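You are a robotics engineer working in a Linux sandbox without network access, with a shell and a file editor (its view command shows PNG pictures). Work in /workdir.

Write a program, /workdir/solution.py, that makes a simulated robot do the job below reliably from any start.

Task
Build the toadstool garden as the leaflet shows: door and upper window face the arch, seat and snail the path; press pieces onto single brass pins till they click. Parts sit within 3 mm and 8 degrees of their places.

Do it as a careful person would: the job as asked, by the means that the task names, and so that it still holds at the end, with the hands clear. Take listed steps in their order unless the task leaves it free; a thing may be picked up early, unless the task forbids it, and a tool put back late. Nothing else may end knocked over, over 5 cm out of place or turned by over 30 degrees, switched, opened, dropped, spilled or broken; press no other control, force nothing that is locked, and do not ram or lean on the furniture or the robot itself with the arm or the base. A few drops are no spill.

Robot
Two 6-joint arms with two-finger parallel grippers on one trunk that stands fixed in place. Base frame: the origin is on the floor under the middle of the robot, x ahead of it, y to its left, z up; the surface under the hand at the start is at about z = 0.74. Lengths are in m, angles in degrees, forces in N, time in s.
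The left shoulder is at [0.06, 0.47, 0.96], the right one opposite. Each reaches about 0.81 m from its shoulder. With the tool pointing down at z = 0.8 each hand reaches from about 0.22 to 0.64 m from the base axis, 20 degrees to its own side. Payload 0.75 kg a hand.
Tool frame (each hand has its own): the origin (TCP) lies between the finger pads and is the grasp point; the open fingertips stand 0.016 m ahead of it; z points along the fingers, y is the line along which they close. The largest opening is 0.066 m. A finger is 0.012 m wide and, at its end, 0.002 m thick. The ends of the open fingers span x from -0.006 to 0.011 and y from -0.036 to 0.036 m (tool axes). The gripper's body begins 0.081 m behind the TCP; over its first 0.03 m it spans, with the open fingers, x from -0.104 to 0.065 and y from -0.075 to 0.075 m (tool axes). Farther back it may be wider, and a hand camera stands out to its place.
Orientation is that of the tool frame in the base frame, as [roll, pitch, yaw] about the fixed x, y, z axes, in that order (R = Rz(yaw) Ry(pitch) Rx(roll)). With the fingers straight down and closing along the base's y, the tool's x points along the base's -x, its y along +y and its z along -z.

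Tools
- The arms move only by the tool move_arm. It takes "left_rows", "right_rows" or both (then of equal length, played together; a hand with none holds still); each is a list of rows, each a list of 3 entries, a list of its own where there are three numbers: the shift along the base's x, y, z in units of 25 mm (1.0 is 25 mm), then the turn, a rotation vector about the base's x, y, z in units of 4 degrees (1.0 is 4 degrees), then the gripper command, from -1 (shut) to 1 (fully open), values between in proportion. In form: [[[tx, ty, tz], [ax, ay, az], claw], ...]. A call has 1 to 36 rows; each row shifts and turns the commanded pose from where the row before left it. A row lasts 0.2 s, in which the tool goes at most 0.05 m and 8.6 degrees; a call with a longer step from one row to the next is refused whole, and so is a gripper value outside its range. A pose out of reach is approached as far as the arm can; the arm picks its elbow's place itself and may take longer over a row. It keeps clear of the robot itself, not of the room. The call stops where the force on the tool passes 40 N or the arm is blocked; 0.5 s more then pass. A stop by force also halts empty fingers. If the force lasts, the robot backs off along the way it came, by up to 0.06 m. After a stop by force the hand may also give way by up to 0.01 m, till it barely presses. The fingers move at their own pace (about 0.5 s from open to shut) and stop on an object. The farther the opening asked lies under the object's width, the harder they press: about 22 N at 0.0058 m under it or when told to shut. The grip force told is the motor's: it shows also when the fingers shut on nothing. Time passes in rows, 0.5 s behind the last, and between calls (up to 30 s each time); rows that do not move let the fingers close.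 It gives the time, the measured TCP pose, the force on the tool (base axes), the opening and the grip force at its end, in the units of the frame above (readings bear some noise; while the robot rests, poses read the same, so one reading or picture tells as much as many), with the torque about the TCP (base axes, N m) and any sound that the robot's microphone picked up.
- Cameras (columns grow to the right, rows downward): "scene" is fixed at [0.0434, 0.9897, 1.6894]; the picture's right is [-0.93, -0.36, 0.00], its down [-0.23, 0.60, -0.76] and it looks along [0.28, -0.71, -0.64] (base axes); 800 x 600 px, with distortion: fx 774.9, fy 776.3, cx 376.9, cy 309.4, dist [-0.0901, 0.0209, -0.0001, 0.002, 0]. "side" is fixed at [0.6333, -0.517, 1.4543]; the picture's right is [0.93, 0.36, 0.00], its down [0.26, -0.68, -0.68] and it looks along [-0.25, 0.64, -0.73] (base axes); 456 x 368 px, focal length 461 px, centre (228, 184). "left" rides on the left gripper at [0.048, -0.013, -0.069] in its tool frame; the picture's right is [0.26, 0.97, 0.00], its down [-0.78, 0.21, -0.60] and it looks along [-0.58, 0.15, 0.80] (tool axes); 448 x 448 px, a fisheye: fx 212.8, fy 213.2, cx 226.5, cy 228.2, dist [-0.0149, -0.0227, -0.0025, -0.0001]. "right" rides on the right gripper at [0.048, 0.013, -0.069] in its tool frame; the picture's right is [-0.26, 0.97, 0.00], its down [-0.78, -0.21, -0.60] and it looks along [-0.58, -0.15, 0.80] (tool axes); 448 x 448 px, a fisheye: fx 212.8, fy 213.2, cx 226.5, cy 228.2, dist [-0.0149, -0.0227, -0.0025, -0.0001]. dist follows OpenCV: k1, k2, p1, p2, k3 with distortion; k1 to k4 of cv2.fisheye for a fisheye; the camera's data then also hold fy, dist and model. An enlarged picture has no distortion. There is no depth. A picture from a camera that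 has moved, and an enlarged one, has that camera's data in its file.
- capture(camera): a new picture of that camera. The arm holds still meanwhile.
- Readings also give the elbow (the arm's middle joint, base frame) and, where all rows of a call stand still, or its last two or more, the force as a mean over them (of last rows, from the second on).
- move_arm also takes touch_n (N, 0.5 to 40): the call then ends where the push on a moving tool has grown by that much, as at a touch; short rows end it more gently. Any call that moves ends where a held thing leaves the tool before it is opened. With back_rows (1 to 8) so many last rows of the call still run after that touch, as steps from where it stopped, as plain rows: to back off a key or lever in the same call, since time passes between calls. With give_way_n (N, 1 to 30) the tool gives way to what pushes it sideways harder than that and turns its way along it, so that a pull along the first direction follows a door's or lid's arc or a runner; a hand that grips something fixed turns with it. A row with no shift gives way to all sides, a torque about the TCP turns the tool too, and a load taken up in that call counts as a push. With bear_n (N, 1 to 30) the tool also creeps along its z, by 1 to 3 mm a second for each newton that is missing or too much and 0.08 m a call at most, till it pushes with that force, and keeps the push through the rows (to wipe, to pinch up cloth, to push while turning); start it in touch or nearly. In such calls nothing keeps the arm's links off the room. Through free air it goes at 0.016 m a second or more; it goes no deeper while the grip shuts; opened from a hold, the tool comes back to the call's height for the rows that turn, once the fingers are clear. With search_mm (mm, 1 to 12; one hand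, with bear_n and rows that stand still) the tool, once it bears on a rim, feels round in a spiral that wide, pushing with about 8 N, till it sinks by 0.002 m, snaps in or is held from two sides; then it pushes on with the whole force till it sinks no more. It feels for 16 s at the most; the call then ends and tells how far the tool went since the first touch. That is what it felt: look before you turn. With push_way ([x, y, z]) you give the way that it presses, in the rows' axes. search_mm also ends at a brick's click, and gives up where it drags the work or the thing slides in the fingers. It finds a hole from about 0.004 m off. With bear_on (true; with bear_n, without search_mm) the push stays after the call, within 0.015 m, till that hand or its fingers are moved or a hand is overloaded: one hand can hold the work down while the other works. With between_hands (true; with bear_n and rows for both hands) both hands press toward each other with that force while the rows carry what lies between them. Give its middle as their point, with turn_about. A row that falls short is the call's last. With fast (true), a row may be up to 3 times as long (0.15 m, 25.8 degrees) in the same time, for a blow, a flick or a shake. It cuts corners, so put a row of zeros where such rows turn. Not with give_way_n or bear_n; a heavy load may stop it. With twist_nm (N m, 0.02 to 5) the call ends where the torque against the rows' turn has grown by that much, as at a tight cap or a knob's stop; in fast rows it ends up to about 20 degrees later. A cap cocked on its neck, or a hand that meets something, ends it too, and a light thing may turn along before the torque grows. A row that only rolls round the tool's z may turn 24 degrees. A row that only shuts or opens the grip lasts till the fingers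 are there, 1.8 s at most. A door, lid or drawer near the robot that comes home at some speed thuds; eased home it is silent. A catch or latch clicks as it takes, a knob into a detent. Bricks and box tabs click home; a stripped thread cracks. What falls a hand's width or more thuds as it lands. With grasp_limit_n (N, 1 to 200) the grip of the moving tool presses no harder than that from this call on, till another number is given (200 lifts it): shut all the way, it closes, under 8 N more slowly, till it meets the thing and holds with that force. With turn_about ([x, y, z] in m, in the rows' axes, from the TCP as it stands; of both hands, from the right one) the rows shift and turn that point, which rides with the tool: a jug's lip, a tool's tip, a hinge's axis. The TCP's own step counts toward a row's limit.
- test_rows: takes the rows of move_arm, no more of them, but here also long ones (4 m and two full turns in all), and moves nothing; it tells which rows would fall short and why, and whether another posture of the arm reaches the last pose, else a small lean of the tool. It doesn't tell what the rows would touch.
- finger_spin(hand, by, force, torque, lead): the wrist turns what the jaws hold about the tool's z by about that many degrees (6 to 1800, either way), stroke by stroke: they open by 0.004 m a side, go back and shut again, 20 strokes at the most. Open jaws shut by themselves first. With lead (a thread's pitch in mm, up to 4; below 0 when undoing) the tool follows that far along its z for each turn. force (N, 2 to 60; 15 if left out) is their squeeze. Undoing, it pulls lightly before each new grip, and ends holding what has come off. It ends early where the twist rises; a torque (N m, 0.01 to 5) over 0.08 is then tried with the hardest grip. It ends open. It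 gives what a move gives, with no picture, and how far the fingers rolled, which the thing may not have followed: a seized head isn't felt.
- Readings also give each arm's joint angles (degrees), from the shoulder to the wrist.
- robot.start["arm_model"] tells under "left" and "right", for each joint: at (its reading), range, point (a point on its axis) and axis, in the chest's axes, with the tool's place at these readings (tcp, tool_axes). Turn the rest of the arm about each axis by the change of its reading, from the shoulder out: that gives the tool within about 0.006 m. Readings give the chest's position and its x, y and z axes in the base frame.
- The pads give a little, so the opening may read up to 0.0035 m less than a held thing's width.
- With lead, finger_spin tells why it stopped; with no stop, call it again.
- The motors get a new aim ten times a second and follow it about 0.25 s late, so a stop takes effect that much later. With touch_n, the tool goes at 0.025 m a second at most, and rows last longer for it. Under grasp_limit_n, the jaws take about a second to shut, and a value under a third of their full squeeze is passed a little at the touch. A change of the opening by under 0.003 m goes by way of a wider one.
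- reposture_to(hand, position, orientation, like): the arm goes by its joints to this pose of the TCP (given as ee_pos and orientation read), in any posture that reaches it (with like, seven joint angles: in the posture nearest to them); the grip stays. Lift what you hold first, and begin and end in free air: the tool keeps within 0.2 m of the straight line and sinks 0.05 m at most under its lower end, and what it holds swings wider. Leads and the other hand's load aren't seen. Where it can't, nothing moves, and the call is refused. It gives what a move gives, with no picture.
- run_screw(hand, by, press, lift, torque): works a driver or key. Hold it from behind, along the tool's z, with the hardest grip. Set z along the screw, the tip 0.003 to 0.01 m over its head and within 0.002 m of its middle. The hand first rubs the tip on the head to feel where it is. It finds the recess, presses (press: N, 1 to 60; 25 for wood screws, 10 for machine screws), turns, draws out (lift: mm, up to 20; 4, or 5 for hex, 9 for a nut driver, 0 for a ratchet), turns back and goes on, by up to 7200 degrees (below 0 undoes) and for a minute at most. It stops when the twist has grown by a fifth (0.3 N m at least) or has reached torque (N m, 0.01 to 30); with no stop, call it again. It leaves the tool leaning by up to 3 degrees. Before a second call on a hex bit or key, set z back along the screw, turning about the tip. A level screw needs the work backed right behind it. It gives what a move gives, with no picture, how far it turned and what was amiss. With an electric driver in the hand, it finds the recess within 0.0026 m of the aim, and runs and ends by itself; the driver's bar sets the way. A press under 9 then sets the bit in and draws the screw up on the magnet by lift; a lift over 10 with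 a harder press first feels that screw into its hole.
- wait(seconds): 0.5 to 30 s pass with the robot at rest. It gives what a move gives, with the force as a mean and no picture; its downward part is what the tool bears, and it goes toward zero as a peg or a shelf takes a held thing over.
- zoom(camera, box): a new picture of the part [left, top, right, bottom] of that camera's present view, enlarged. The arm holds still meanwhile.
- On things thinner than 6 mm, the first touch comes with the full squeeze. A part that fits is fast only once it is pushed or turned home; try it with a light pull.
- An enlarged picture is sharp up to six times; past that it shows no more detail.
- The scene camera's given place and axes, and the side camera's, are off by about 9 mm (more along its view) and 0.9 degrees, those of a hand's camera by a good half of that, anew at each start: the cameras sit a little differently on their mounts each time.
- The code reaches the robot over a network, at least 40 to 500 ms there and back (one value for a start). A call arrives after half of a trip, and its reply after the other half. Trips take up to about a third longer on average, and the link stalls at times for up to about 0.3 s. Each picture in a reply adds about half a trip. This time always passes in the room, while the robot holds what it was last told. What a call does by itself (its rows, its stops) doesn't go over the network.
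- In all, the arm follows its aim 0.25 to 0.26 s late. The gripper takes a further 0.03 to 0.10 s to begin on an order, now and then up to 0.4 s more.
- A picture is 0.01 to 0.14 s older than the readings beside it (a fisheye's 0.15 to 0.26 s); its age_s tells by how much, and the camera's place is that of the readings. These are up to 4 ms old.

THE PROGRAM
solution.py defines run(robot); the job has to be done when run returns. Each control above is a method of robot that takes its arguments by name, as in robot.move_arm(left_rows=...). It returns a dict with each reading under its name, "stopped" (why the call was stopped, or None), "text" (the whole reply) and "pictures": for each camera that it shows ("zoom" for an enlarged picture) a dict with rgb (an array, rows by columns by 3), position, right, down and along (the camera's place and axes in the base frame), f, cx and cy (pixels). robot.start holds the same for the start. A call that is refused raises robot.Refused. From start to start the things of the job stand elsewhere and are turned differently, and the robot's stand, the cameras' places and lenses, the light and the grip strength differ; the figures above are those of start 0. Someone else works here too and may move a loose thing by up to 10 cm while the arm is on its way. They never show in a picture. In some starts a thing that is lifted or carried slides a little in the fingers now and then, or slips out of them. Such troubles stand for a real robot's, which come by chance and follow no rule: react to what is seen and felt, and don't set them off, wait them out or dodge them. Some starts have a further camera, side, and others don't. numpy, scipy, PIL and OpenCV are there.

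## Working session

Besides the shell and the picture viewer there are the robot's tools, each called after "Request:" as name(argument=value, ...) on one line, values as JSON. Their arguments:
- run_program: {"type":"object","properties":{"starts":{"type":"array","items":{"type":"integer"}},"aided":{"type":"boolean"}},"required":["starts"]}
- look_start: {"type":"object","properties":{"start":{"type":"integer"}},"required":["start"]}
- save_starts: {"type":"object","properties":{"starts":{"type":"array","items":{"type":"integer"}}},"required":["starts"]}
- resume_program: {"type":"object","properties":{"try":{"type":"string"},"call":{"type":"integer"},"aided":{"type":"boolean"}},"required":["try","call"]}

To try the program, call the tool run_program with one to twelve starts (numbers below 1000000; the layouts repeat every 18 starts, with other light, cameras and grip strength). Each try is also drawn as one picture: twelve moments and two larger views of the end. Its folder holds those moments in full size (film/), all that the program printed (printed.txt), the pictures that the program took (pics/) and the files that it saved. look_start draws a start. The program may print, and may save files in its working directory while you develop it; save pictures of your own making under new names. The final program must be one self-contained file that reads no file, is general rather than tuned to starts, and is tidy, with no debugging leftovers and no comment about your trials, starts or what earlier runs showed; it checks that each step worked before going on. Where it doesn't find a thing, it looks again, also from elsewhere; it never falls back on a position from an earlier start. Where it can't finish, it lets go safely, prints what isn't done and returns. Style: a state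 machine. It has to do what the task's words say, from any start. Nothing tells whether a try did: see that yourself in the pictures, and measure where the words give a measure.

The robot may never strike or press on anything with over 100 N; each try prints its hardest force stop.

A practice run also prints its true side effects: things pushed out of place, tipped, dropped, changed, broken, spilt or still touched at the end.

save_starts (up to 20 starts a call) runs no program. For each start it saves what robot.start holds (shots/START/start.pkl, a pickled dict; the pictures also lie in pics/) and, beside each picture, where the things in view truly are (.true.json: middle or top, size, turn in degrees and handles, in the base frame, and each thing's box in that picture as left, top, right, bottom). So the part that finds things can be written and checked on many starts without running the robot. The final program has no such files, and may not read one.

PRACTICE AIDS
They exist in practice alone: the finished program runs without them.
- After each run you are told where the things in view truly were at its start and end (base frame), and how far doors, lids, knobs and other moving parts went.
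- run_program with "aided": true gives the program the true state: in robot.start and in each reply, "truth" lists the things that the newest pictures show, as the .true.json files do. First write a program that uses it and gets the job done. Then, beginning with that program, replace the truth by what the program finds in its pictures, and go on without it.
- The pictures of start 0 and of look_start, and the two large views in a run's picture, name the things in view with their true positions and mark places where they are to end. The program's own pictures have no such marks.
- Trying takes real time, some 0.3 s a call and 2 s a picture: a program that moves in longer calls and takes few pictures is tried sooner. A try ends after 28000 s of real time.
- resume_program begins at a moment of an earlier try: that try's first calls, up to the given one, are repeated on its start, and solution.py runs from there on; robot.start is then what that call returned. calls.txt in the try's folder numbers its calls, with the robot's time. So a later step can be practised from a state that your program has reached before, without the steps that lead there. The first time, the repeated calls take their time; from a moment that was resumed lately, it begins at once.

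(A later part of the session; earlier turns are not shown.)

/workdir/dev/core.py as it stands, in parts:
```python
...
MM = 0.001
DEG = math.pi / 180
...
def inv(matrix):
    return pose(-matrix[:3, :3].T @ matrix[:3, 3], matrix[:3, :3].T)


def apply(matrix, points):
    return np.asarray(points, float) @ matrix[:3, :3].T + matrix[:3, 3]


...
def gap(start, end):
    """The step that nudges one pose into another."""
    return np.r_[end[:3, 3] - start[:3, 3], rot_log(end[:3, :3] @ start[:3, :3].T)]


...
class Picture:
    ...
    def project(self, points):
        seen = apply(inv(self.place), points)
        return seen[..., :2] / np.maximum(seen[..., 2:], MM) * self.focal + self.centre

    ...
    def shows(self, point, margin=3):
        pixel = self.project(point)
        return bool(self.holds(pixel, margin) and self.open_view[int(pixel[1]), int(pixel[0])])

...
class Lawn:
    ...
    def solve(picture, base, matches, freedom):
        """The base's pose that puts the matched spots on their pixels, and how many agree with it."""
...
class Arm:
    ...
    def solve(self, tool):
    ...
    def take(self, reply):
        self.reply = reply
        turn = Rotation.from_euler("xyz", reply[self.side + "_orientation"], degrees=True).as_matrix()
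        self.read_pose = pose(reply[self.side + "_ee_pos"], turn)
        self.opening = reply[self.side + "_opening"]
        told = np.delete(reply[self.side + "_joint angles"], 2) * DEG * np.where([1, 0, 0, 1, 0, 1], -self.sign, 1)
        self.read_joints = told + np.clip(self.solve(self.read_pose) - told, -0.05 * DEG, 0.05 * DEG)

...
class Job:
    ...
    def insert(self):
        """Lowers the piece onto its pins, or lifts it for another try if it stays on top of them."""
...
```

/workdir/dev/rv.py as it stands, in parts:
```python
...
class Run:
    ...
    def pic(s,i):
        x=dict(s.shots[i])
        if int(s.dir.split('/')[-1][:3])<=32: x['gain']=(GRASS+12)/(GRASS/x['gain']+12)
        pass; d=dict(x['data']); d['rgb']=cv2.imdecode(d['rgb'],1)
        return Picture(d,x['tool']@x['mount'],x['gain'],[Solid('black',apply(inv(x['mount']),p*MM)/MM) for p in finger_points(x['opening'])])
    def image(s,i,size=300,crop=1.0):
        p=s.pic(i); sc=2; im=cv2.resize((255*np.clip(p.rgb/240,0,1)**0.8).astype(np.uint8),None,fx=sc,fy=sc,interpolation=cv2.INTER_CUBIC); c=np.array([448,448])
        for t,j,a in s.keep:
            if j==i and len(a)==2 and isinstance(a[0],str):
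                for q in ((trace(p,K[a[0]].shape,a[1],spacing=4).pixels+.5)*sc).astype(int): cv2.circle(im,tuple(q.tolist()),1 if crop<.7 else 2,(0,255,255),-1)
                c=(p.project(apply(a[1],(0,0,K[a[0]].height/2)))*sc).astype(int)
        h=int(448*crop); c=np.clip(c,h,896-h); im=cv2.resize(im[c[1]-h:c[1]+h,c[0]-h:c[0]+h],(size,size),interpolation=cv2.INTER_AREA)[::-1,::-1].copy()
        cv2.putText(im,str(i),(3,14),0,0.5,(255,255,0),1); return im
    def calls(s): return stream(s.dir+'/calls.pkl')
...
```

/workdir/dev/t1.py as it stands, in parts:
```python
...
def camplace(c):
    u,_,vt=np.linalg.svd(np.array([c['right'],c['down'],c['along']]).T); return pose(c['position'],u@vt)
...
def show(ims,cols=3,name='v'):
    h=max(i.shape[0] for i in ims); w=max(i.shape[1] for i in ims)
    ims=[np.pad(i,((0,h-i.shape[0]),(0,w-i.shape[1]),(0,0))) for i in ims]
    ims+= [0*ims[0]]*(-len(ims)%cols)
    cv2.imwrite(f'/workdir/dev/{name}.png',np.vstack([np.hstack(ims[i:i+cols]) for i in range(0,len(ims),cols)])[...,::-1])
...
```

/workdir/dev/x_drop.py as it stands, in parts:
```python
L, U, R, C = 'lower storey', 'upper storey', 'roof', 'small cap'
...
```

```bash
cd /workdir/dev && cat > /tmp/c3.py <<'E'
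import sys; sys.path.insert(0,'/workdir/dev')
from rv import *
def scan(n,s,loud=False):
    r=Run(n,s); C=r.calls(); k=0; last={}; out=[]
    for i,(name,kw,rep) in enumerate(C):
        if name!='zoom':
            if 'left_ee_pos' in rep: last=(i,kw,rep)
            continue
        x=r.shots[k]; k+=1; a=r.A[x['side']]; a.take(last[2]); e=gap(a.read_pose@a.told_mount,camplace(x['data']))
        if norm(e[:3])>0.5*MM or norm(e[3:])>0.25*DEG:
            out.append((k-1,i,round(norm(e[:3])/MM,1),round(norm(e[3:])/DEG,2)))
            if loud: print(k-1,e[:3]/MM,e[3:]/DEG,len(list(last[1].values())[0]),last[2][a.side+'_joint angles'],(a.solve(camplace(x['data'])@inv(a.told_mount))-a.solve(a.read_pose))/DEG, last[2]['clock']-[c for c in C[:last[0]] if 'clock' in c[2]][-1][2]['clock'])
    return out
scan(46,180,True)
for n in (46,41,40,37,32):
    for d in sorted(glob.glob(f'/workdir/runs/{n:03d}_start*')):
        o=scan(n,int(d.split('_start')[1]))
        if o: print(d[-12:],o[:8])
E
python /tmp/c3.py
```

```text
0 [ 0.96 -0.45  0.5 ] [-0.07  0.12 -0.05] 16 [47.0, 30.5, 0.0, 50.8, 0.2, 99.4, -15.1] [ 0.08  0.33 -0.65 -0.14  0.35  0.1 ] 3.9
1 [ 1.19 -0.17  0.44] [-0.1   0.09  0.02] 8 [39.2, 39.4, 0.0, 44.0, 0.0, 106.0, -15.1] [ 0.1   0.38 -0.77 -0.13  0.39  0.07] 2.7
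2 [ 1.2  -0.3  -0.02] [-0.04  0.05  0.01] 6 [39.9, 38.5, 0.0, 46.0, 0.1, 105.1, -15.0] [ 0.07  0.38 -0.66 -0.06  0.3   0.06] 2.5
3 [0.21 0.46 0.69] [-0.05  0.02 -0.01] 12 [49.4, 31.6, 0.0, 82.1, -1.3, 65.7, 40.0] [ 0.07 -0.1   0.04 -0.05  0.03  0.1 ] 3.8000000000000007
5 [0.73 0.26 0.37] [-0.05  0.11 -0.05] 14 [41.9, 15.2, 0.0, 120.2, 0.0, 19.3, -15.3] [ 0.16  0.01 -0.12 -0.57  0.16  0.68] 4.100000000000001
6 [ 1.47 -0.65  0.33] [-0.03  0.1  -0.06] 14 [28.8, 23.6, 0.0, 100.3, 19.7, 47.9, -83.4] [ 0.04  0.24 -0.49 -0.02  0.34  0.02] 4.899999999999999
7 [ 1.34 -1.47  0.39] [-0.04  0.15  0.  ] 11 [32.4, 36.2, 0.0, 70.0, -6.7, 74.6, -96.1] [-0.03  0.42 -0.86 -0.13  0.53  0.06] 3.5000000000000036
8 [ 1.37 -0.53  0.1 ] [-0.07  0.12 -0.04] 17 [28.1, -11.5, 0.0, 119.1, 9.3, 57.0, -66.2] [ 0.09  0.3  -0.32 -0.17  0.12  0.17] 5.599999999999994
9 [ 1.52 -0.42  0.21] [-0.01  0.08  0.01] 18 [39.9, 39.2, 0.0, 69.1, -0.1, 83.0, -45.4] [ 0.09  0.32 -0.62 -0.04  0.36  0.09] 5.800000000000004
10 [0.39 0.55 0.14] [-0.08  0.07 -0.02] 13 [39.9, 35.0, 0.0, 75.2, 0.0, 60.7, 15.0] [ 0.1  -0.02  0.01 -0.14  0.01  0.18] 4.299999999999997
11 [-0.45  0.42  0.15] [ 0.02  0.03 -0.05] 13 [44.2, 31.9, 0.0, 77.4, 3.8, 70.9, 72.6] [ 0.   -0.1   0.15 -0.01 -0.01  0.06] 3.8999999999999986
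13 [-0.8  -0.36 -0.09] [0.04 0.09 0.09] 12 [42.7, 57.8, 0.0, 39.2, 14.8, 69.6, -64.5] [ 0.01 -0.29  0.58  0.14 -0.22 -0.17] 4.300000000000004
14 [-0.52 -0.15 -0.14] [0.08 0.01 0.04] 16 [39.4, 15.6, 0.0, 100.9, 25.0, 41.6, -66.4] [ 0.   -0.08  0.16  0.18 -0.08 -0.17] 5.199999999999989
15 [-0.62 -0.11 -0.07] [0.06 0.04 0.01] 12 [53.2, 42.7, 0.0, 70.6, -0.2, 41.3, -14.8] [ 0.03 -0.1   0.2   0.09 -0.13 -0.02] 4.400000000000006
16 [-0.46  0.19  0.22] [0.01 0.   0.07] 13 [64.9, 56.3, 0.0, 42.5, -20.4, 68.5, 45.5] [ 0.05 -0.03  0.01  0.01  0.   -0.02] 4.599999999999994
17 [-0.33  0.42 -0.21] [0.05 0.06 0.08] 7 [68.5, 56.6, 0.0, 40.1, -13.8, 72.3, 38.1] [ 0.03  0.09 -0.14  0.09  0.01 -0.06] 3.5
20 [-0.69 -0.58 -0.29] [0.07 0.11 0.09] 13 [54.8, 54.3, 0.0, 47.9, 0.2, 47.4, -45.1] [-0.01 -0.25  0.53  0.23 -0.27 -0.18] 4.599999999999994
21 [-0.53 -0.41  0.02] [0.05 0.03 0.01] 9 [45.6, 54.4, 0.0, 41.3, 11.7, 75.3, -68.7] [-0.01 -0.26  0.5   0.08 -0.24 -0.08] 3.799999999999997
22 [ 1.39 -0.01  0.4 ] [-0.1   0.14 -0.03] 16 [47.3, 29.9, 0.0, 51.4, 0.2, 99.4, -14.9] [ 0.16  0.31 -0.59 -0.17  0.3   0.16] 4.099999999999994
23 [ 1.15 -0.11  0.03] [-0.05  0.07  0.  ] 8 [39.0, 39.9, 0.0, 42.4, -0.1, 106.8, -15.2] [ 0.09  0.36 -0.65 -0.07  0.31  0.08] 2.5999999999999943
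24 [ 1.32 -0.13  0.24] [-0.05  0.06 -0.07] 6 [40.1, 38.9, 0.0, 45.1, 0.0, 105.6, -14.9] [ 0.09  0.39 -0.73 -0.05  0.36  0.16] 2.6000000000000085
25 [0.63 0.36 0.29] [-0.09  0.01 -0.01] 12 [49.4, 31.7, 0.0, 82.0, -1.1, 65.8, 40.1] [ 0.1  -0.02 -0.02 -0.08 -0.02  0.14] 3.8999999999999915
26 [0.24 0.5  0.08] [-0.07  0.05 -0.06] 17 [67.1, -13.5, 0.0, 137.2, -34.0, 39.9, 55.4] [ 0.15 -0.11  0.08 -0.15 -0.13  0.26] 5.599999999999994
27 [0.69 0.38 0.24] [-0.09  0.11 -0.04] 14 [42.3, 15.1, 0.0, 120.1, 0.0, 19.3, -14.7] [ 0.18  0.01 -0.08 -0.68  0.09  0.79] 4.100000000000023
28 [ 1.15 -0.44  0.15] [-0.04  0.11 -0.02] 14 [29.0, 23.8, 0.0, 100.2, 19.5, 48.0, -83.1] [ 0.05  0.2  -0.38 -0.05  0.28  0.03] 4.799999999999983
29 [ 1.38 -1.78  0.25] [ 0.04  0.17 -0.05] 11 [32.5, 36.2, 0.0, 69.8, -6.8, 74.7, -95.9] [-0.07  0.5  -0.94 -0.08  0.61  0.06] 3.5
30 [ 1.23 -0.23  0.29] [-0.08  0.17 -0.09] 17 [28.2, -11.7, 0.0, 119.3, 9.2, 56.8, -65.8] [ 0.15  0.25 -0.32 -0.23  0.22  0.29] 5.400000000000006
31 [ 1.73 -0.73 -0.02] [-0.05  0.15 -0.  ] 18 [40.1, 39.1, 0.0, 69.3, -0.1, 83.1, -45.0] [ 0.09  0.42 -0.75 -0.12  0.41  0.13] 5.900000000000006
32 [0.49 0.63 0.1 ] [-0.09  0.03 -0.06] 13 [40.1, 34.7, 0.0, 75.6, 0.2, 60.4, 15.0] [ 0.11 -0.02  0.02 -0.14 -0.03  0.22] 4.5
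33 [-0.33  0.28  0.5 ] [-0.05  0.03 -0.  ] 13 [44.2, 31.6, 0.0, 77.8, 3.9, 70.8, 72.9] [ 0.01 -0.12  0.11 -0.06 -0.01  0.03] 3.9000000000000057
34 [-0.46  0.07  0.32] [0.02 0.09 0.06] 18 [55.1, 38.6, 0.0, 53.3, 0.1, 73.3, -14.9] [ 0.02 -0.04  0.01  0.09  0.06 -0.04] 4.300000000000011
35 [-0.53 -0.51  0.07] [0.1  0.11 0.03] 12 [42.6, 57.1, 0.0, 40.5, 14.9, 68.9, -64.9] [-0.04 -0.27  0.51  0.19 -0.2  -0.15] 4.5
36 [-0.69 -0.56  0.21] [0.08 0.03 0.04] 16 [39.4, 15.4, 0.0, 101.4, 25.3, 41.4, -66.6] [-0.03 -0.18  0.23  0.19 -0.03 -0.19] 5.0
37 [-0.57 -0.15 -0.22] [0.05 0.07 0.12] 12 [53.2, 42.8, 0.0, 70.1, 0.0, 41.4, -15.0] [ 0.01 -0.07  0.18  0.19 -0.11 -0.21] 4.599999999999994
42 [-0.84 -0.66 -0.16] [0.02 0.05 0.1 ] 13 [54.6, 54.4, 0.0, 47.8, 0.2, 47.3, -45.0] [ 0.01 -0.31  0.63  0.12 -0.31 -0.14] 4.799999999999983
43 [-0.52 -0.35  0.01] [0.08 0.07 0.04] 9 [45.5, 54.9, 0.0, 39.2, 11.4, 76.9, -68.4] [-0.01 -0.26  0.49  0.13 -0.23 -0.11] 3.8000000000000114
44 [ 1.41 -0.26  0.38] [-0.04  0.14 -0.01] 16 [47.4, 29.8, 0.0, 51.0, 0.2, 99.8, -14.8] [ 0.13  0.39 -0.72 -0.13  0.39  0.12] 3.9000000000000057
45 [1.06 0.13 0.2 ] [-0.07  0.05 -0.01] 8 [39.3, 39.4, 0.0, 43.5, 0.0, 106.6, -14.7] [ 0.1   0.26 -0.51 -0.07  0.24  0.1 ] 2.6999999999999886
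46 [ 1.06 -0.19  0.45] [-0.06  0.07  0.01] 6 [40.2, 38.6, 0.0, 45.5, 0.1, 105.7, -14.9] [ 0.08  0.34 -0.68 -0.08  0.36  0.06] 2.4000000000000057
47 [0.28 0.06 0.43] [-0.01  0.02 -0.05] 12 [49.5, 31.1, 0.0, 83.1, -1.4, 64.9, 40.5] [ 0.03 -0.   -0.08 -0.02  0.09  0.09] 3.8000000000000114
48 [-0.13  0.25  0.45] [-0.01  0.1  -0.09] 17 [66.8, -13.4, 0.0, 137.1, -33.4, 39.7, 54.9] [ 0.06 -0.11 -0.01 -0.28  0.02  0.37] 5.5
49 [0.8  0.27 0.09] [-0.05  0.06  0.02] 14 [42.1, 14.9, 0.0, 120.1, 0.5, 19.3, -15.5] [ 0.15  0.05 -0.11 -0.39  0.07  0.45] 4.199999999999989
50 [ 1.65 -0.71  0.01] [ 0.    0.12 -0.07] 14 [28.8, 23.4, 0.0, 100.6, 19.8, 47.9, -83.4] [ 0.04  0.32 -0.54  0.01  0.36  0.01] 4.700000000000017
51 [ 1.05 -1.61  0.35] [ 0.01  0.14 -0.05] 11 [32.4, 35.9, 0.0, 70.4, -6.8, 74.4, -95.8] [-0.07  0.39 -0.77 -0.09  0.51  0.06] 4.399999999999977
52 [ 0.89 -0.43  0.21] [-0.03  0.09  0.01] 17 [28.0, -11.9, 0.0, 119.3, 9.5, 56.9, -66.3] [ 0.04  0.2  -0.25 -0.07  0.12  0.04] 5.5
53 [ 1.59 -0.74  0.09] [-0.08  0.16  0.03] 18 [40.1, 39.0, 0.0, 69.4, -0.1, 83.0, -45.0] [ 0.09  0.39 -0.72 -0.15  0.41  0.11] 5.800000000000011
54 [ 0.64  0.54 -0.1 ] [-0.09  0.04 -0.04] 13 [40.1, 34.5, 0.0, 75.7, 0.3, 60.5, 14.4] [ 0.12  0.03 -0.03 -0.14 -0.03  0.21] 4.600000000000023
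55 [-0.57  0.27 -0.12] [0.01 0.02 0.02] 13 [44.2, 31.4, 0.0, 78.0, 3.8, 70.8, 72.9] [-0.02 -0.1   0.2  -0.01 -0.08 -0.04] 3.8999999999999773
56 [-0.46 -0.07  0.22] [0.12 0.08 0.11] 18 [55.0, 38.7, 0.0, 52.8, 0.0, 73.8, -14.8] [ 0.   -0.13  0.18  0.17 -0.11 -0.12] 4.399999999999977
57 [-0.34 -0.43  0.19] [0.04 0.06 0.01] 12 [42.5, 58.2, 0.0, 38.4, 14.7, 70.2, -64.7] [-0.03 -0.21  0.38  0.1  -0.14 -0.09] 4.600000000000023
58 [-0.63 -0.27 -0.08] [0.06 0.01 0.05] 16 [39.4, 15.7, 0.0, 101.0, 25.2, 41.4, -66.7] [ 0.01 -0.11  0.19  0.15 -0.07 -0.16] 5.300000000000011
59 [-0.48 -0.24  0.15] [0.07 0.04 0.06] 12 [53.2, 42.8, 0.0, 70.5, 0.1, 41.1, -15.2] [ 0.01 -0.13  0.21  0.14 -0.12 -0.12] 4.599999999999966
60 [-0.39  0.36 -0.27] [ 0.05 -0.02  0.01] 13 [64.7, 56.4, 0.0, 42.1, -20.2, 68.6, 45.3] [ 0.05  0.02  0.01 -0.02 -0.07  0.07] 4.7000000000000455
64 [-0.52 -0.32 -0.27] [0.01 0.06 0.12] 13 [54.7, 54.5, 0.0, 47.7, 0.1, 47.3, -44.9] [ 0.   -0.15  0.34  0.15 -0.16 -0.17] 4.5
65 [-0.44 -0.56  0.21] [0.08 0.05 0.03] 9 [45.6, 54.9, 0.0, 39.8, 11.4, 76.3, -68.6] [-0.03 -0.31  0.55  0.11 -0.24 -0.12] 3.8999999999999773
67 [-0.46  0.22 -0.04] [0.03 0.02 0.03] 13 [55.7, 2.4, 0.0, 105.0, -4.8, 70.0, -17.0] [ 0.07 -0.02  0.03  0.03 -0.02  0.04] 3.6000000000000227
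68 [-0.52  0.01 -0.03] [0.04 0.06 0.03] 14 [64.8, 35.1, 0.0, 55.4, -4.9, 86.9, -17.0] [ 0.04 -0.06  0.11  0.07 -0.06  0.02] 3.8000000000000114
69 [-0.89  0.11 -0.09] [0.02 0.03 0.07] 8 [55.8, 43.3, 0.0, 47.8, -4.7, 71.3, -17.0] [ 0.07 -0.13  0.26  0.03 -0.13  0.02] 2.599999999999966
70 [-0.65  0.43  0.01] [0.02 0.07 0.08] 11 [38.6, 19.6, 0.0, 80.4, -4.8, 77.2, -16.7] [ 0.08 -0.03  0.05  0.06  0.02 -0.01] 3.2000000000000455
71 [-0.74  0.26 -0.22] [0.11 0.02 0.07] 12 [43.2, 46.2, 0.0, 47.6, -5.1, 62.4, -17.1] [ 0.05 -0.16  0.33  0.09 -0.23 -0.01] 3.5
75 [-0.21  0.41 -0.25] [0.01 0.03 0.01] 13 [20.0, 1.0, 0.0, 106.0, -4.9, 69.8, -16.2] [ 0.07  0.01  0.03  0.02 -0.02  0.05] 3.6999999999999886
76 [ 0.82 -0.14  0.32] [-0.02  0.1  -0.02] 13 [35.1, -29.5, 0.0, 132.7, -1.9, 74.6, -14.5] [ 0.15  0.18 -0.18 -0.09  0.06  0.2 ] 3.400000000000034
77 [ 1.42 -0.32  0.12] [-0.05  0.08 -0.04] 13 [55.2, 0.1, 0.0, 105.9, -1.7, 72.4, -15.3] [ 0.19  0.19 -0.25 -0.11  0.06  0.26] 3.599999999999966
78 [ 0.9  -0.8   0.43] [-0.02  0.07 -0.03] 13 [63.7, 31.3, 0.0, 60.2, -1.4, 86.9, -15.9] [ 0.07  0.28 -0.56 -0.07  0.29  0.1 ] 3.6000000000000227
79 [ 1.2  -0.15  0.49] [-0.06  0.13 -0.04] 9 [54.6, 44.4, 0.0, 43.2, -1.8, 78.5, -16.0] [ 0.13  0.32 -0.68 -0.18  0.38  0.18] 2.8000000000000114
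80 [1.09 0.09 0.42] [-0.06  0.13 -0.05] 12 [37.9, 16.1, 0.0, 84.0, -1.7, 77.9, -15.3] [ 0.13  0.17 -0.33 -0.14  0.21  0.22] 3.3999999999999773
81 [ 0.64 -0.01  0.28] [-0.03  0.09  0.02] 13 [42.2, 47.0, 0.0, 42.4, -1.9, 70.4, -15.8] [ 0.06  0.22 -0.46 -0.1   0.29  0.05] 3.6999999999999886
82 [1.03 0.29 0.31] [-0.05  0.14 -0.05] 9 [31.5, 39.2, 0.0, 50.8, -1.8, 79.5, -16.1] [ 0.11  0.28 -0.55 -0.15  0.36  0.18] 2.8000000000000114
83 [0.43 0.09 0.67] [-0.09  0.05 -0.08] 10 [13.3, 44.4, 0.0, 39.2, -1.8, 88.5, -16.1] [ 0.04  0.21 -0.52 -0.12  0.33  0.12] 3.1000000000000227
84 [0.46 0.34 0.4 ] [-0.05  0.11  0.03] 10 [18.4, 26.3, 0.0, 68.7, -1.6, 83.4, -15.7] [ 0.08  0.11 -0.25 -0.09  0.22  0.07] 3.0
85 [ 0.85 -0.01  0.5 ] [-0.01  0.06 -0.  ] 12 [19.4, -1.9, 0.0, 107.5, -1.8, 72.3, -15.1] [ 0.06  0.14 -0.26 -0.03  0.17  0.07] 3.3999999999999773
86 [0.99 0.09 0.25] [-0.04  0.09 -0.05] 19 [22.5, 56.0, 0.0, 48.7, 4.5, 68.3, -37.6] [ 0.06  0.29 -0.63 -0.09  0.41  0.11] 4.5
87 [ 1.31 -0.76  0.1 ] [-0.05  0.09 -0.06] 15 [36.2, 30.1, 0.0, 97.1, 9.3, 49.4, -62.7] [ 0.04  0.23 -0.44 -0.09  0.28  0.13] 3.6999999999999886
88 [ 1.34 -0.58  0.12] [-0.04  0.16 -0.01] 2 [36.8, 31.0, 0.0, 96.6, 8.5, 48.7, -61.8] [ 0.08  0.24 -0.47 -0.13  0.35  0.13] 1.6000000000000227
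89 [ 1.67 -0.59  0.67] [ 0.01  0.13 -0.05] 1 [36.8, 33.2, 0.0, 97.7, 8.7, 45.3, -62.2] [ 0.09  0.2  -0.55 -0.04  0.48  0.11] 0.8999999999999773
92 [-0.53 -0.44  0.06] [-0.    0.1   0.11] 20 [53.0, 54.3, 0.0, 52.9, 9.4, 57.5, -46.9] [-0.   -0.15  0.28  0.13 -0.05 -0.17] 4.800000000000011
93 [-0.59  0.06  0.09] [0.04 0.09 0.09] 2 [52.8, 55.2, 0.0, 52.2, 10.7, 57.0, -48.3] [ 0.03 -0.08  0.14  0.14 -0.02 -0.12] 1.5
94 [-0.55 -0.34  0.3 ] [0.08 0.11 0.09] 1 [52.7, 56.5, 0.0, 53.9, 11.2, 54.2, -48.7] [-0.01 -0.18  0.3   0.2  -0.09 -0.19] 0.9000000000000341
95 [-0.25  0.43  0.22] [0.04 0.02 0.08] 17 [65.8, 58.8, 0.0, 37.9, -20.5, 75.7, 48.5] [ 0.03  0.08 -0.21  0.05  0.08 -0.09] 4.199999999999989
97 [-0.14  0.53  0.02] [-0.03 -0.04  0.06] 13 [59.4, 53.0, 0.0, 51.2, -23.3, 65.6, 61.5] [ 0.05  0.11 -0.22 -0.03  0.11 -0.05] 3.3999999999999773
99 [-0.51  0.39 -0.03] [-0.02 -0.    0.02] 1 [59.4, 56.7, 0.0, 54.2, -25.1, 59.3, 65.1] [ 0.07  0.03 -0.06 -0.01  0.06  0.03] 0.900000000000091
100 [-0.61 -0.54 -0.1 ] [0.04 0.07 0.05] 20 [49.6, 57.1, 0.0, 38.6, -1.1, 80.0, -59.8] [-0.01 -0.32  0.63  0.09 -0.3  -0.06] 4.699999999999932
102 [-0.03 -0.88  0.19] [0.   0.14 0.09] 36 [48.4, 49.5, 0.0, 67.7, 23.5, 76.0, -124.9] [-0.09 -0.1   0.18  0.06  0.1  -0.18] 8.0
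103 [-0.24 -2.11  0.26] [ 0.1   0.13 -0.  ] 2 [65.3, 52.0, 0.0, 56.4, -1.5, 72.5, -136.7] [-0.09  0.52 -1.09 -0.09  0.73 -0.05] 1.1000000000000227
104 [0.02 0.23 0.55] [-0.06  0.06  0.03] 13 [32.1, 34.7, 0.0, 83.3, -1.4, 62.8, 29.6] [ 0.05 -0.06  0.   -0.09  0.08  0.06] 3.2999999999999545
106 [0.27 0.55 0.07] [-0.07 -0.02 -0.01] 1 [32.2, 39.4, 0.0, 85.0, -1.4, 56.4, 31.6] [ 0.09 -0.04  0.05 -0.06 -0.07  0.13] 1.1000000000000227
107 [ 1.46 -0.83  0.56] [0.01 0.12 0.01] 19 [27.8, 24.2, 0.0, 97.4, 4.3, 56.4, -80.4] [ 0.01  0.26 -0.56 -0.03  0.41 -0.01] 4.5
108 [ 0.8   0.19 -0.16] [-0.06  0.08 -0.01] 15 [48.1, 62.2, 0.0, 36.6, 6.3, 53.2, -17.2] [ 0.09  0.19 -0.34 -0.15  0.17  0.12] 3.7000000000000455
109 [ 1.37 -0.1   0.02] [-0.    0.11  0.01] 18 [35.0, 29.1, 0.0, 99.5, 38.0, 41.4, -85.1] [ 0.12  0.21 -0.38  0.08  0.28 -0.09] 4.2999999999999545
110 [ 1.44 -0.2  -0.14] [ 0.    0.17 -0.03] 4 [35.4, 32.4, 0.0, 99.9, 40.3, 38.4, -87.5] [ 0.12  0.25 -0.44  0.13  0.37 -0.13] 2.8999999999999773
111 [ 1.6  -0.27  0.08] [-0.05  0.12 -0.03] 1 [35.2, 34.9, 0.0, 99.9, 43.2, 36.6, -91.0] [ 0.13  0.21 -0.45  0.13  0.35 -0.12] 0.900000000000091
113 [-1.29 -1.87  0.17] [ 0.08  0.02 -0.09] 20 [56.2, 42.5, 0.0, 79.9, -17.6, 84.5, 150.3] [-0.25  0.15 -0.33 -0.06  0.29 -0.07] 4.7000000000000455
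114 [ 1.21 -0.16 -0.52] [ 0.07  0.26 -0.09] 35 [39.8, 55.2, 0.0, 49.0, 25.3, 58.9, -63.3] [ 0.09  0.53 -0.94 -0.01  0.68 -0.11] 8.0
115 [ 1.19 -0.17 -0.1 ] [-0.05  0.12 -0.01] 4 [39.4, 57.4, 0.0, 49.9, 27.5, 56.7, -66.0] [ 0.09  0.35 -0.68 -0.04  0.4  -0.08] 2.5
116 [ 1.47 -0.09  0.16] [-0.08  0.19 -0.09] 1 [39.5, 59.9, 0.0, 48.8, 28.1, 55.7, -66.4] [ 0.13  0.42 -0.87 -0.09  0.6  -0.02] 0.8999999999999773
117 [-0.2   0.44  0.21] [-0.03  0.04 -0.03] 18 [54.1, 55.6, 0.0, 41.8, -13.8, 75.7, 39.7] [ 0.02 -0.19  0.32 -0.05 -0.15  0.02] 4.300000000000068
118 [-0.54 -0.53 -0.01] [0.1  0.01 0.07] 21 [31.9, 61.6, 0.0, 46.6, 35.1, 52.2, -75.0] [-0.04 -0.24  0.49  0.27 -0.17 -0.35] 4.900000000000091
119 [-0.45 -0.3  -0.32] [0.08 0.02 0.08] 18 [64.4, 55.6, 0.0, 54.9, 15.9, 31.8, -33.8] [ 0.01 -0.11  0.3   0.27 -0.22 -0.28] 4.2999999999999545
120 [ 1.46 -0.93  0.01] [-0.06  0.12 -0.04] 27 [48.8, 29.5, 0.0, 99.8, -1.6, 52.0, -53.2] [ 0.1   0.24 -0.47 -0.17  0.26  0.25] 6.100000000000023
121 [0.13 0.52 0.06] [ 0.01  0.01 -0.04] 21 [44.9, 49.0, 0.0, 52.0, -0.8, 79.8, 43.3] [ 0.05 -0.06  0.11 -0.   -0.03  0.09] 5.0
122 [-0.17  0.32  0.42] [-0.02  0.09 -0.05] 6 [45.3, 54.1, 0.0, 51.1, -1.6, 77.5, 43.7] [ 0.03 -0.09  0.11 -0.08  0.02  0.09] 2.3999999999999773
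124 [ 1.17 -0.86  0.25] [-0.03  0.09  0.02] 18 [41.5, 39.1, 0.0, 71.4, 2.9, 66.7, -66.5] [ 0.04  0.3  -0.6  -0.09  0.36  0.03] 4.300000000000068
126 [ 1.45 -0.62  0.14] [-0.    0.09 -0.01] 23 [26.7, 35.3, 0.0, 87.6, 45.6, 59.0, -106.6] [ 0.02  0.28 -0.54  0.11  0.28 -0.25] 5.399999999999977
127 [ 1.56 -0.29 -0.08] [-0.06  0.19 -0.03] 6 [26.4, 40.5, 0.0, 89.2, 49.6, 55.0, -113.3] [ 0.09  0.3  -0.57  0.11  0.4  -0.24] 3.1000000000000227
128 [ 1.69 -0.33  0.18] [-0.04  0.16 -0.09] 9 [26.4, 35.4, 0.0, 87.3, 45.9, 60.3, -106.6] [ 0.08  0.32 -0.63  0.09  0.45 -0.19] 2.400000000000091
129 [-0.41  0.33 -0.1 ] [0.05 0.04 0.12] 21 [31.5, 59.5, 0.0, 48.7, -5.9, 41.5, -0.5] [ 0.03 -0.04  0.1   0.14 -0.06 -0.15] 4.899999999999977
130 [-0.5  -0.38 -0.1 ] [0.06 0.09 0.08] 15 [48.1, 54.9, 0.0, 51.8, 20.2, 53.2, -57.6] [-0.02 -0.15  0.31  0.2  -0.1  -0.21] 3.8999999999999773
< truncated lines 108-194 >
...9999999545
248 [-0.64 -0.27  0.06] [0.  0.1 0. ] 12 [45.9, 7.7, 0.0, 97.6, -2.9, 72.8, -67.5] [ 0.01 -0.09  0.11  0.08  0.05 -0.01] 3.5
249 [-0.74 -0.22 -0.11] [0.07 0.09 0.06] 15 [57.7, 42.7, 0.0, 42.1, -3.1, 93.2, -64.1] [ 0.03 -0.24  0.43  0.11 -0.21 -0.01] 4.0
250 [-0.52 -0.3  -0.09] [0.04 0.03 0.06] 11 [37.0, 50.4, 0.0, 45.1, 21.1, 70.1, -81.2] [-0.01 -0.2   0.39  0.1  -0.16 -0.15] 3.2000000000000455
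251 [-0.56 -0.15 -0.07] [0.07 0.05 0.07] 12 [30.8, 25.1, 0.0, 72.3, -3.0, 80.8, -65.1] [ 0.   -0.12  0.2   0.09 -0.07 -0.08] 3.5
252 [-0.47 -0.54 -0.02] [0.06 0.07 0.07] 13 [29.2, 53.2, 0.0, 39.1, 16.8, 66.7, -66.0] [-0.05 -0.23  0.45  0.16 -0.13 -0.19] 3.599999999999909
253 [-0.79 -0.01 -0.02] [0.05 0.03 0.03] 9 [17.5, 47.0, 0.0, 44.1, 12.0, 77.1, -74.0] [ 0.01 -0.25  0.47  0.07 -0.2  -0.06] 2.900000000000091
254 [-0.56  0.13 -0.09] [0.07 0.04 0.01] 10 [-0.6, 46.2, 0.0, 45.6, 12.2, 76.7, -74.4] [-0.   -0.15  0.29  0.07 -0.1  -0.03] 3.099999999999909
255 [-0.58 -0.01 -0.1 ] [0.09 0.1  0.01] 9 [12.4, 36.4, 0.0, 53.2, -3.2, 88.7, -64.0] [-0.02 -0.11  0.2   0.12 -0.01 -0.03] 2.7999999999999545
258 [0.72 0.42 0.27] [-0.08  0.05 -0.01] 14 [38.6, 34.9, 0.0, 67.3, 0.8, 59.0, -9.8] [ 0.11  0.05 -0.14 -0.15  0.09  0.16] 3.5
259 [ 1.01  0.01 -0.3 ] [-0.05  0.07 -0.04] 2 [37.3, 35.8, 0.0, 65.5, 1.4, 60.2, -10.5] [ 0.09  0.21 -0.31 -0.14  0.13  0.16] 1.5
260 [0.76 0.25 0.02] [-0.03  0.08 -0.06] 1 [37.9, 36.9, 0.0, 68.3, 1.3, 56.2, -9.9] [ 0.09  0.12 -0.22 -0.13  0.14  0.19] 1.0
261 [0.55 0.01 0.65] [-0.06  0.06  0.01] 6 [37.9, 34.9, 0.0, 63.3, 1.0, 62.7, -9.4] [ 0.06  0.09 -0.27 -0.11  0.2   0.07] 1.900000000000091
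262 [-0.83  0.2   0.34] [-0.07  0.   -0.11] 22 [57.4, 18.1, 0.0, 123.5, -34.7, 38.6, 98.9] [-0.08 -0.15  0.17  0.   -0.09 -0.  ] 5.099999999999909
263 [0.82 0.57 0.43] [-0.05  0.13 -0.09] 23 [38.0, 33.8, 0.0, 64.9, 0.4, 62.1, -9.6] [ 0.14  0.1  -0.25 -0.22  0.22  0.27] 5.399999999999864
264 [0.69 0.37 0.02] [-0.08  0.06 -0.06] 3 [38.0, 31.9, 0.0, 71.3, 1.9, 54.3, -10.2] [ 0.11  0.07 -0.12 -0.19  0.06  0.23] 2.2000000000000455
265 [ 0.83 -0.02  0.3 ] [-0.06  0.11 -0.06] 6 [37.8, 29.3, 0.0, 70.8, 2.0, 55.3, -10.9] [ 0.09  0.16 -0.33 -0.2   0.22  0.2 ] 1.900000000000091
266 [ 1.31 -0.48  0.43] [ 0.01  0.17 -0.07] 11 [25.9, 6.5, 0.0, 94.5, 10.3, 68.8, -65.0] [ 0.04  0.31 -0.49 -0.07  0.35  0.07] 2.900000000000091
267 [-0.28  0.52  0.43] [ 0.    0.08 -0.03] 21 [61.9, 20.1, 0.0, 75.8, -16.7, 80.5, 56.6] [ 0.02 -0.11  0.09 -0.08  0.04  0.07] 5.199999999999818
046_start179 [(0, 3, np.float64(1.1), np.float64(0.15)), (1, 5, np.float64(1.0), np.float64(0.05)), (2, 7, np.float64(1.2), np.float64(0.12)), (4, 11, np.float64(0.9), np.float64(0.1)), (5, 13, np.float64(1.1), np.float64(0.09)), (6, 15, np.float64(1.2), np.float64(0.11)), (7, 17, np.float64(1.6), np.float64(0.15)), (8, 19, np.float64(1.5), np.float64(0.19))]
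046_start180 [(0, 3, np.float64(1.2), np.float64(0.15)), (1, 5, np.float64(1.3), np.float64(0.14)), (2, 7, np.float64(1.2), np.float64(0.07)), (3, 9, np.float64(0.9), np.float64(0.06)), (5, 13, np.float64(0.9), np.float64(0.13)), (6, 15, np.float64(1.6), np.float64(0.12)), (7, 17, np.float64(2.0), np.float64(0.15)), (8, 19, np.float64(1.5), np.float64(0.14))]
046_start181 [(0, 3, np.float64(1.0), np.float64(0.09)), (1, 5, np.float64(0.6), np.float64(0.1)), (2, 7, np.float64(0.8), np.float64(0.03)), (4, 11, np.float64(0.9), np.float64(0.05)), (5, 13, np.float64(1.0), np.float64(0.13)), (6, 15, np.float64(1.2), np.float64(0.16)), (7, 17, np.float64(1.4), np.float64(0.15)), (8, 19, np.float64(1.4), np.float64(0.1))]
046_start182 [(0, 3, np.float64(1.1), np.float64(0.17)), (1, 5, np.float64(1.2), np.float64(0.06)), (2, 7, np.float64(1.0), np.float64(0.15)), (3, 9, np.float64(0.5), np.float64(0.03)), (5, 13, np.float64(0.6), np.float64(0.17)), (6, 15, np.float64(1.5), np.float64(0.13)), (7, 17, np.float64(2.0), np.float64(0.2)), (8, 19, np.float64(1.1), np.float64(0.18))]
046_start183 [(4, 11, np.float64(0.9), np.float64(0.05)), (5, 13, np.float64(0.9), np.float64(0.05)), (6, 15, np.float64(1.0), np.float64(0.15)), (7, 17, np.float64(1.2), np.float64(0.19)), (8, 19, np.float64(1.1), np.float64(0.14)), (9, 21, np.float64(0.9), np.float64(0.21)), (11, 25, np.float64(0.6), np.float64(0.06)), (12, 28, np.float64(0.6), np.float64(0.06))]
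046_start184 [(0, 3, np.float64(0.7), np.float64(0.12)), (2, 7, np.float64(0.6), np.float64(0.01)), (4, 11, np.float64(1.0), np.float64(0.07)), (5, 13, np.float64(1.2), np.float64(0.07)), (6, 15, np.float64(1.4), np.float64(0.05)), (7, 17, np.float64(1.1), np.float64(0.07)), (8, 19, np.float64(1.0), np.float64(0.1)), (9, 21, np.float64(0.9), np.float64(0.03))]
046_start185 [(0, 3, np.float64(1.0), np.float64(0.15)), (1, 6, np.float64(0.6), np.float64(0.11)), (3, 10, np.float64(0.6), np.float64(0.19)), (9, 22, np.float64(0.5), np.float64(0.12)), (11, 26, np.float64(0.8), np.float64(0.24)), (12, 29, np.float64(1.2), np.float64(0.14)), (13, 31, np.float64(0.7), np.float64(0.08)), (14, 33, np.float64(1.2), np.float64(0.09))]
046_start186 [(0, 3, np.float64(0.9), np.float64(0.14)), (1, 5, np.float64(0.7), np.float64(0.08)), (2, 7, np.float64(1.1), np.float64(0.1)), (4, 11, np.float64(1.1), np.float64(0.08)), (5, 13, np.float64(1.2), np.float64(0.11)), (6, 15, np.float64(1.0), np.float64(0.15)), (7, 17, np.float64(1.2), np.float64(0.21)), (8, 19, np.float64(1.5), np.float64(0.17))]
046_start187 [(0, 3, np.float64(0.5), np.float64(0.1)), (1, 6, np.float64(0.5), np.float64(0.08)), (3, 10, np.float64(0.9), np.float64(0.07)), (4, 12, np.float64(0.7), np.float64(0.08)), (8, 20, np.float64(0.7), np.float64(0.06)), (9, 22, np.float64(0.5), np.float64(0.04)), (11, 26, np.float64(0.7), np.float64(0.09)), (12, 29, np.float64(0.8), np.float64(0.06))]
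041_start152 [(0, 3, np.float64(0.9), np.float64(0.07)), (4, 12, np.float64(0.6), np.float64(0.04)), (5, 14, np.float64(0.7), np.float64(0.11)), (7, 18, np.float64(0.7), np.float64(0.03)), (10, 24, np.float64(0.6), np.float64(0.04)), (11, 26, np.float64(0.7), np.float64(0.07)), (12, 29, np.float64(0.8), np.float64(0.09)), (15, 35, np.float64(0.7), np.float64(0.07))]
041_start156 [(0, 3, np.float64(1.0), np.float64(0.06)), (4, 12, np.float64(0.5), np.float64(0.06)), (12, 29, np.float64(0.7), np.float64(0.06)), (14, 33, np.float64(0.8), np.float64(0.07)), (15, 35, np.float64(0.7), np.float64(0.07)), (16, 37, np.float64(1.6), np.float64(0.09)), (17, 39, np.float64(1.6), np.float64(0.03)), (18, 41, np.float64(1.1), np.float64(0.05))]
041_start157 [(0, 3, np.float64(0.8), np.float64(0.08)), (3, 10, np.float64(0.8), np.float64(0.12)), (4, 12, np.float64(0.5), np.float64(0.09)), (5, 14, np.float64(0.6), np.float64(0.1)), (6, 16, np.float64(0.6), np.float64(0.1)), (7, 18, np.float64(0.5), np.float64(0.03)), (8, 20, np.float64(0.7), np.float64(0.09)), (11, 26, np.float64(0.6), np.float64(0.21))]
041_start158 [(0, 3, np.float64(1.3), np.float64(0.08)), (7, 18, np.float64(0.5), np.float64(0.07)), (12, 29, np.float64(1.4), np.float64(0.03)), (13, 31, np.float64(0.7), np.float64(0.08)), (14, 33, np.float64(1.2), np.float64(0.04)), (15, 35, np.float64(1.6), np.float64(0.05)), (16, 37, np.float64(2.1), np.float64(0.06)), (17, 39, np.float64(2.1), np.float64(0.07))]
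041_start159 [(0, 3, np.float64(0.6), np.float64(0.1)), (1, 5, np.float64(1.0), np.float64(0.14)), (2, 7, np.float64(0.8), np.float64(0.11)), (4, 11, np.float64(0.7), np.float64(0.09)), (5, 13, np.float64(1.0), np.float64(0.2)), (6, 15, np.float64(1.1), np.float64(0.19)), (7, 17, np.float64(1.8), np.float64(0.23)), (8, 19, np.float64(1.0), np.float64(0.21))]
041_start160 [(0, 3, np.float64(0.9), np.float64(0.07)), (1, 6, np.float64(0.6), np.float64(0.19)), (2, 8, np.float64(0.7), np.float64(0.18)), (3, 10, np.float64(0.5), np.float64(0.22)), (4, 12, np.float64(0.8), np.float64(0.16)), (5, 14, np.float64(0.7), np.float64(0.24)), (8, 20, np.float64(0.6), np.float64(0.09)), (10, 24, np.float64(0.4), np.float64(0.26))]
040_start152 [(0, 3, np.float64(0.9), np.float64(0.02)), (4, 12, np.float64(0.6), np.float64(0.02)), (5, 14, np.float64(0.7), np.float64(0.1)), (7, 18, np.float64(0.5), np.float64(0.04)), (10, 24, np.float64(0.6), np.float64(0.02)), (11, 26, np.float64(0.7), np.float64(0.05)), (12, 29, np.float64(0.8), np.float64(0.08)), (15, 35, np.float64(0.5), np.float64(0.06))]
040_start156 [(0, 3, np.float64(1.1), np.float64(0.08)), (4, 12, np.float64(0.7), np.float64(0.09)), (8, 20, np.float64(0.7), np.float64(0.09)), (10, 24, np.float64(0.5), np.float64(0.03)), (12, 29, np.float64(0.9), np.float64(0.04)), (13, 31, np.float64(0.5), np.float64(0.02)), (15, 35, np.float64(0.8), np.float64(0.02)), (16, 37, np.float64(1.4), np.float64(0.09))]
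040_start157 [(0, 3, np.float64(0.7), np.float64(0.08)), (3, 10, np.float64(0.5), np.float64(0.1)), (4, 12, np.float64(0.7), np.float64(0.16)), (5, 14, np.float64(0.6), np.float64(0.12)), (8, 20, np.float64(0.7), np.float64(0.03)), (10, 24, np.float64(0.6), np.float64(0.16)), (11, 26, np.float64(0.6), np.float64(0.19)), (12, 29, np.float64(0.7), np.float64(0.14))]
040_start158 [(0, 3, np.float64(1.1), np.float64(0.02)), (4, 12, np.float64(0.8), np.float64(0.08)), (5, 14, np.float64(0.6), np.float64(0.05)), (7, 18, np.float64(0.6), np.float64(0.03)), (10, 24, np.float64(0.5), np.float64(0.09)), (12, 29, np.float64(1.3), np.float64(0.11)), (13, 31, np.float64(0.7), np.float64(0.08)), (14, 33, np.float64(1.2), np.float64(0.06))]
040_start159 [(0, 3, np.float64(0.6), np.float64(0.12)), (1, 5, np.float64(0.9), np.float64(0.12)), (2, 7, np.float64(0.7), np.float64(0.06)), (4, 11, np.float64(0.8), np.float64(0.14)), (5, 13, np.float64(0.9), np.float64(0.14)), (6, 15, np.float64(1.1), np.float64(0.17)), (7, 17, np.float64(1.8), np.float64(0.23)), (8, 19, np.float64(1.0), np.float64(0.17))]
040_start160 [(0, 3, np.float64(1.3), np.float64(0.12)), (2, 8, np.float64(0.7), np.float64(0.19)), (3, 10, np.float64(0.7), np.float64(0.23)), (4, 12, np.float64(0.8), np.float64(0.19)), (8, 20, np.float64(0.8), np.float64(0.15)), (10, 24, np.float64(0.6), np.float64(0.24)), (11, 26, np.float64(0.6), np.float64(0.25)), (12, 29, np.float64(0.8), np.float64(0.09))]
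037_start122 [(0, 3, np.float64(1.0), np.float64(0.03)), (1, 6, np.float64(0.7), np.float64(0.09)), (3, 10, np.float64(0.7), np.float64(0.13)), (10, 24, np.float64(0.5), np.float64(0.09)), (12, 29, np.float64(1.3), np.float64(0.11)), (13, 31, np.float64(0.7), np.float64(0.07)), (14, 33, np.float64(1.3), np.float64(0.09)), (15, 35, np.float64(1.2), np.float64(0.09))]
037_start123 [(0, 3, np.float64(1.5), np.float64(0.14)), (1, 5, np.float64(1.0), np.float64(0.02)), (2, 7, np.float64(1.0), np.float64(0.07)), (3, 9, np.float64(0.7), np.float64(0.06)), (4, 11, np.float64(0.6), np.float64(0.12)), (5, 13, np.float64(0.9), np.float64(0.04)), (6, 15, np.float64(1.4), np.float64(0.1)), (7, 17, np.float64(2.2), np.float64(0.14))]
037_start138 [(0, 3, np.float64(1.0), np.float64(0.06)), (1, 6, np.float64(0.5), np.float64(0.11)), (2, 8, np.float64(0.7), np.float64(0.03)), (4, 12, np.float64(0.6), np.float64(0.09)), (12, 29, np.float64(1.0), np.float64(0.1)), (13, 31, np.float64(0.6), np.float64(0.07)), (14, 33, np.float64(1.2), np.float64(0.11)), (15, 35, np.float64(1.3), np.float64(0.07))]
037_start142 [(0, 3, np.float64(0.9), np.float64(0.18)), (1, 5, np.float64(0.9), np.float64(0.2)), (2, 7, np.float64(1.0), np.float64(0.19)), (5, 13, np.float64(1.0), np.float64(0.21)), (6, 15, np.float64(1.3), np.float64(0.17)), (7, 17, np.float64(1.4), np.float64(0.2)), (8, 19, np.float64(1.2), np.float64(0.14)), (9, 21, np.float64(1.5), np.float64(0.14))]
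037_start144 [(0, 3, np.float64(1.0), np.float64(0.03)), (1, 5, np.float64(1.2), np.float64(0.02)), (2, 7, np.float64(0.8), np.float64(0.06)), (4, 11, np.float64(0.6), np.float64(0.06)), (5, 13, np.float64(1.0), np.float64(0.1)), (6, 15, np.float64(1.1), np.float64(0.07)), (7, 17, np.float64(2.3), np.float64(0.04)), (8, 19, np.float64(1.4), np.float64(0.07))]
037_start145 [(0, 3, np.float64(1.4), np.float64(0.11)), (1, 5, np.float64(1.2), np.float64(0.11)), (2, 7, np.float64(1.3), np.float64(0.17)), (4, 11, np.float64(1.1), np.float64(0.12)), (5, 13, np.float64(1.3), np.float64(0.12)), (6, 15, np.float64(1.5), np.float64(0.22)), (7, 17, np.float64(2.2), np.float64(0.16)), (8, 19, np.float64(1.8), np.float64(0.14))]
032_start114 [(0, 3, np.float64(0.8), np.float64(0.13)), (1, 5, np.float64(1.1), np.float64(0.17)), (2, 7, np.float64(1.2), np.float64(0.18)), (6, 15, np.float64(1.5), np.float64(0.23)), (7, 17, np.float64(1.9), np.float64(0.23)), (8, 19, np.float64(1.1), np.float64(0.2)), (9, 21, np.float64(1.7), np.float64(0.22)), (11, 25, np.float64(0.6), np.float64(0.11))]
032_start115 [(0, 3, np.float64(1.0), np.float64(0.13)), (2, 8, np.float64(0.6), np.float64(0.07)), (5, 14, np.float64(0.6), np.float64(0.09)), (11, 26, np.float64(0.6), np.float64(0.08)), (12, 29, np.float64(1.1), np.float64(0.17)), (14, 33, np.float64(1.1), np.float64(0.05)), (15, 35, np.float64(1.7), np.float64(0.06)), (16, 37, np.float64(1.6), np.float64(0.11))]
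032_start116 [(0, 3, np.float64(0.9), np.float64(0.18)), (1, 6, np.float64(0.6), np.float64(0.2)), (3, 10, np.float64(0.7), np.float64(0.2)), (4, 12, np.float64(0.5), np.float64(0.12)), (8, 20, np.float64(0.5), np.float64(0.07)), (9, 22, np.float64(0.5), np.float64(0.09)), (11, 26, np.float64(0.7), np.float64(0.25)), (12, 29, np.float64(1.0), np.float64(0.2))]
032_start117 [(0, 3, np.float64(0.7), np.float64(0.06)), (1, 5, np.float64(1.1), np.float64(0.01)), (2, 7, np.float64(1.4), np.float64(0.09)), (4, 11, np.float64(1.1), np.float64(0.1)), (5, 13, np.float64(1.4), np.float64(0.05)), (6, 15, np.float64(1.6), np.float64(0.06)), (7, 17, np.float64(1.7), np.float64(0.05)), (8, 19, np.float64(1.8), np.float64(0.08))]
032_start118 [(0, 3, np.float64(1.2), np.float64(0.11)), (2, 8, np.float64(0.6), np.float64(0.07)), (3, 10, np.float64(0.7), np.float64(0.03)), (4, 12, np.float64(0.5), np.float64(0.13)), (5, 14, np.float64(0.7), np.float64(0.1)), (10, 24, np.float64(0.5), np.float64(0.1)), (11, 26, np.float64(0.9), np.float64(0.12)), (12, 29, np.float64(1.4), np.float64(0.09))]
032_start119 [(0, 3, np.float64(1.3), np.float64(0.18)), (1, 5, np.float64(1.1), np.float64(0.17)), (2, 7, np.float64(1.0), np.float64(0.13)), (4, 11, np.float64(0.7), np.float64(0.04)), (5, 13, np.float64(1.1), np.float64(0.11)), (6, 15, np.float64(1.4), np.float64(0.16)), (7, 17, np.float64(1.7), np.float64(0.16)), (8, 19, np.float64(1.6), np.float64(0.18))]
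032_start120 [(0, 3, np.float64(1.1), np.float64(0.04)), (1, 6, np.float64(0.5), np.float64(0.07)), (11, 26, np.float64(0.5), np.float64(0.12)), (12, 29, np.float64(1.0), np.float64(0.04)), (14, 33, np.float64(0.9), np.float64(0.1)), (15, 35, np.float64(0.7), np.float64(0.06)), (16, 37, np.float64(1.4), np.float64(0.12)), (17, 39, np.float64(1.5), np.float64(0.11))]
```

```bash
cd /workdir/dev && cat > /tmp/s1.py <<'E'
import sys; sys.path.insert(0,'/workdir/dev')
from rv import *
ims=[]
for s,k in ((181,-3),(183,-3),(185,-3)):
    r=Run(46,s); t,i,a=[x for x in r.keep if x[0]=='survey'][k]
    P=[(n,r.pic(n)) for n in range(i-19,i+1)]; mid=apply(a[1],(0,0,0.02))
    best=sorted([(norm(p.project(mid)-p.size/2),n) for n,p in P if p.shows(mid)])[:4]
    ims+=[r.image(n,330) for _,n in best]+[np.zeros((330,330,3),np.uint8)]*(4-len(best))
show(ims,4)
E
python /tmp/s1.py
```

```text
(no output)
```

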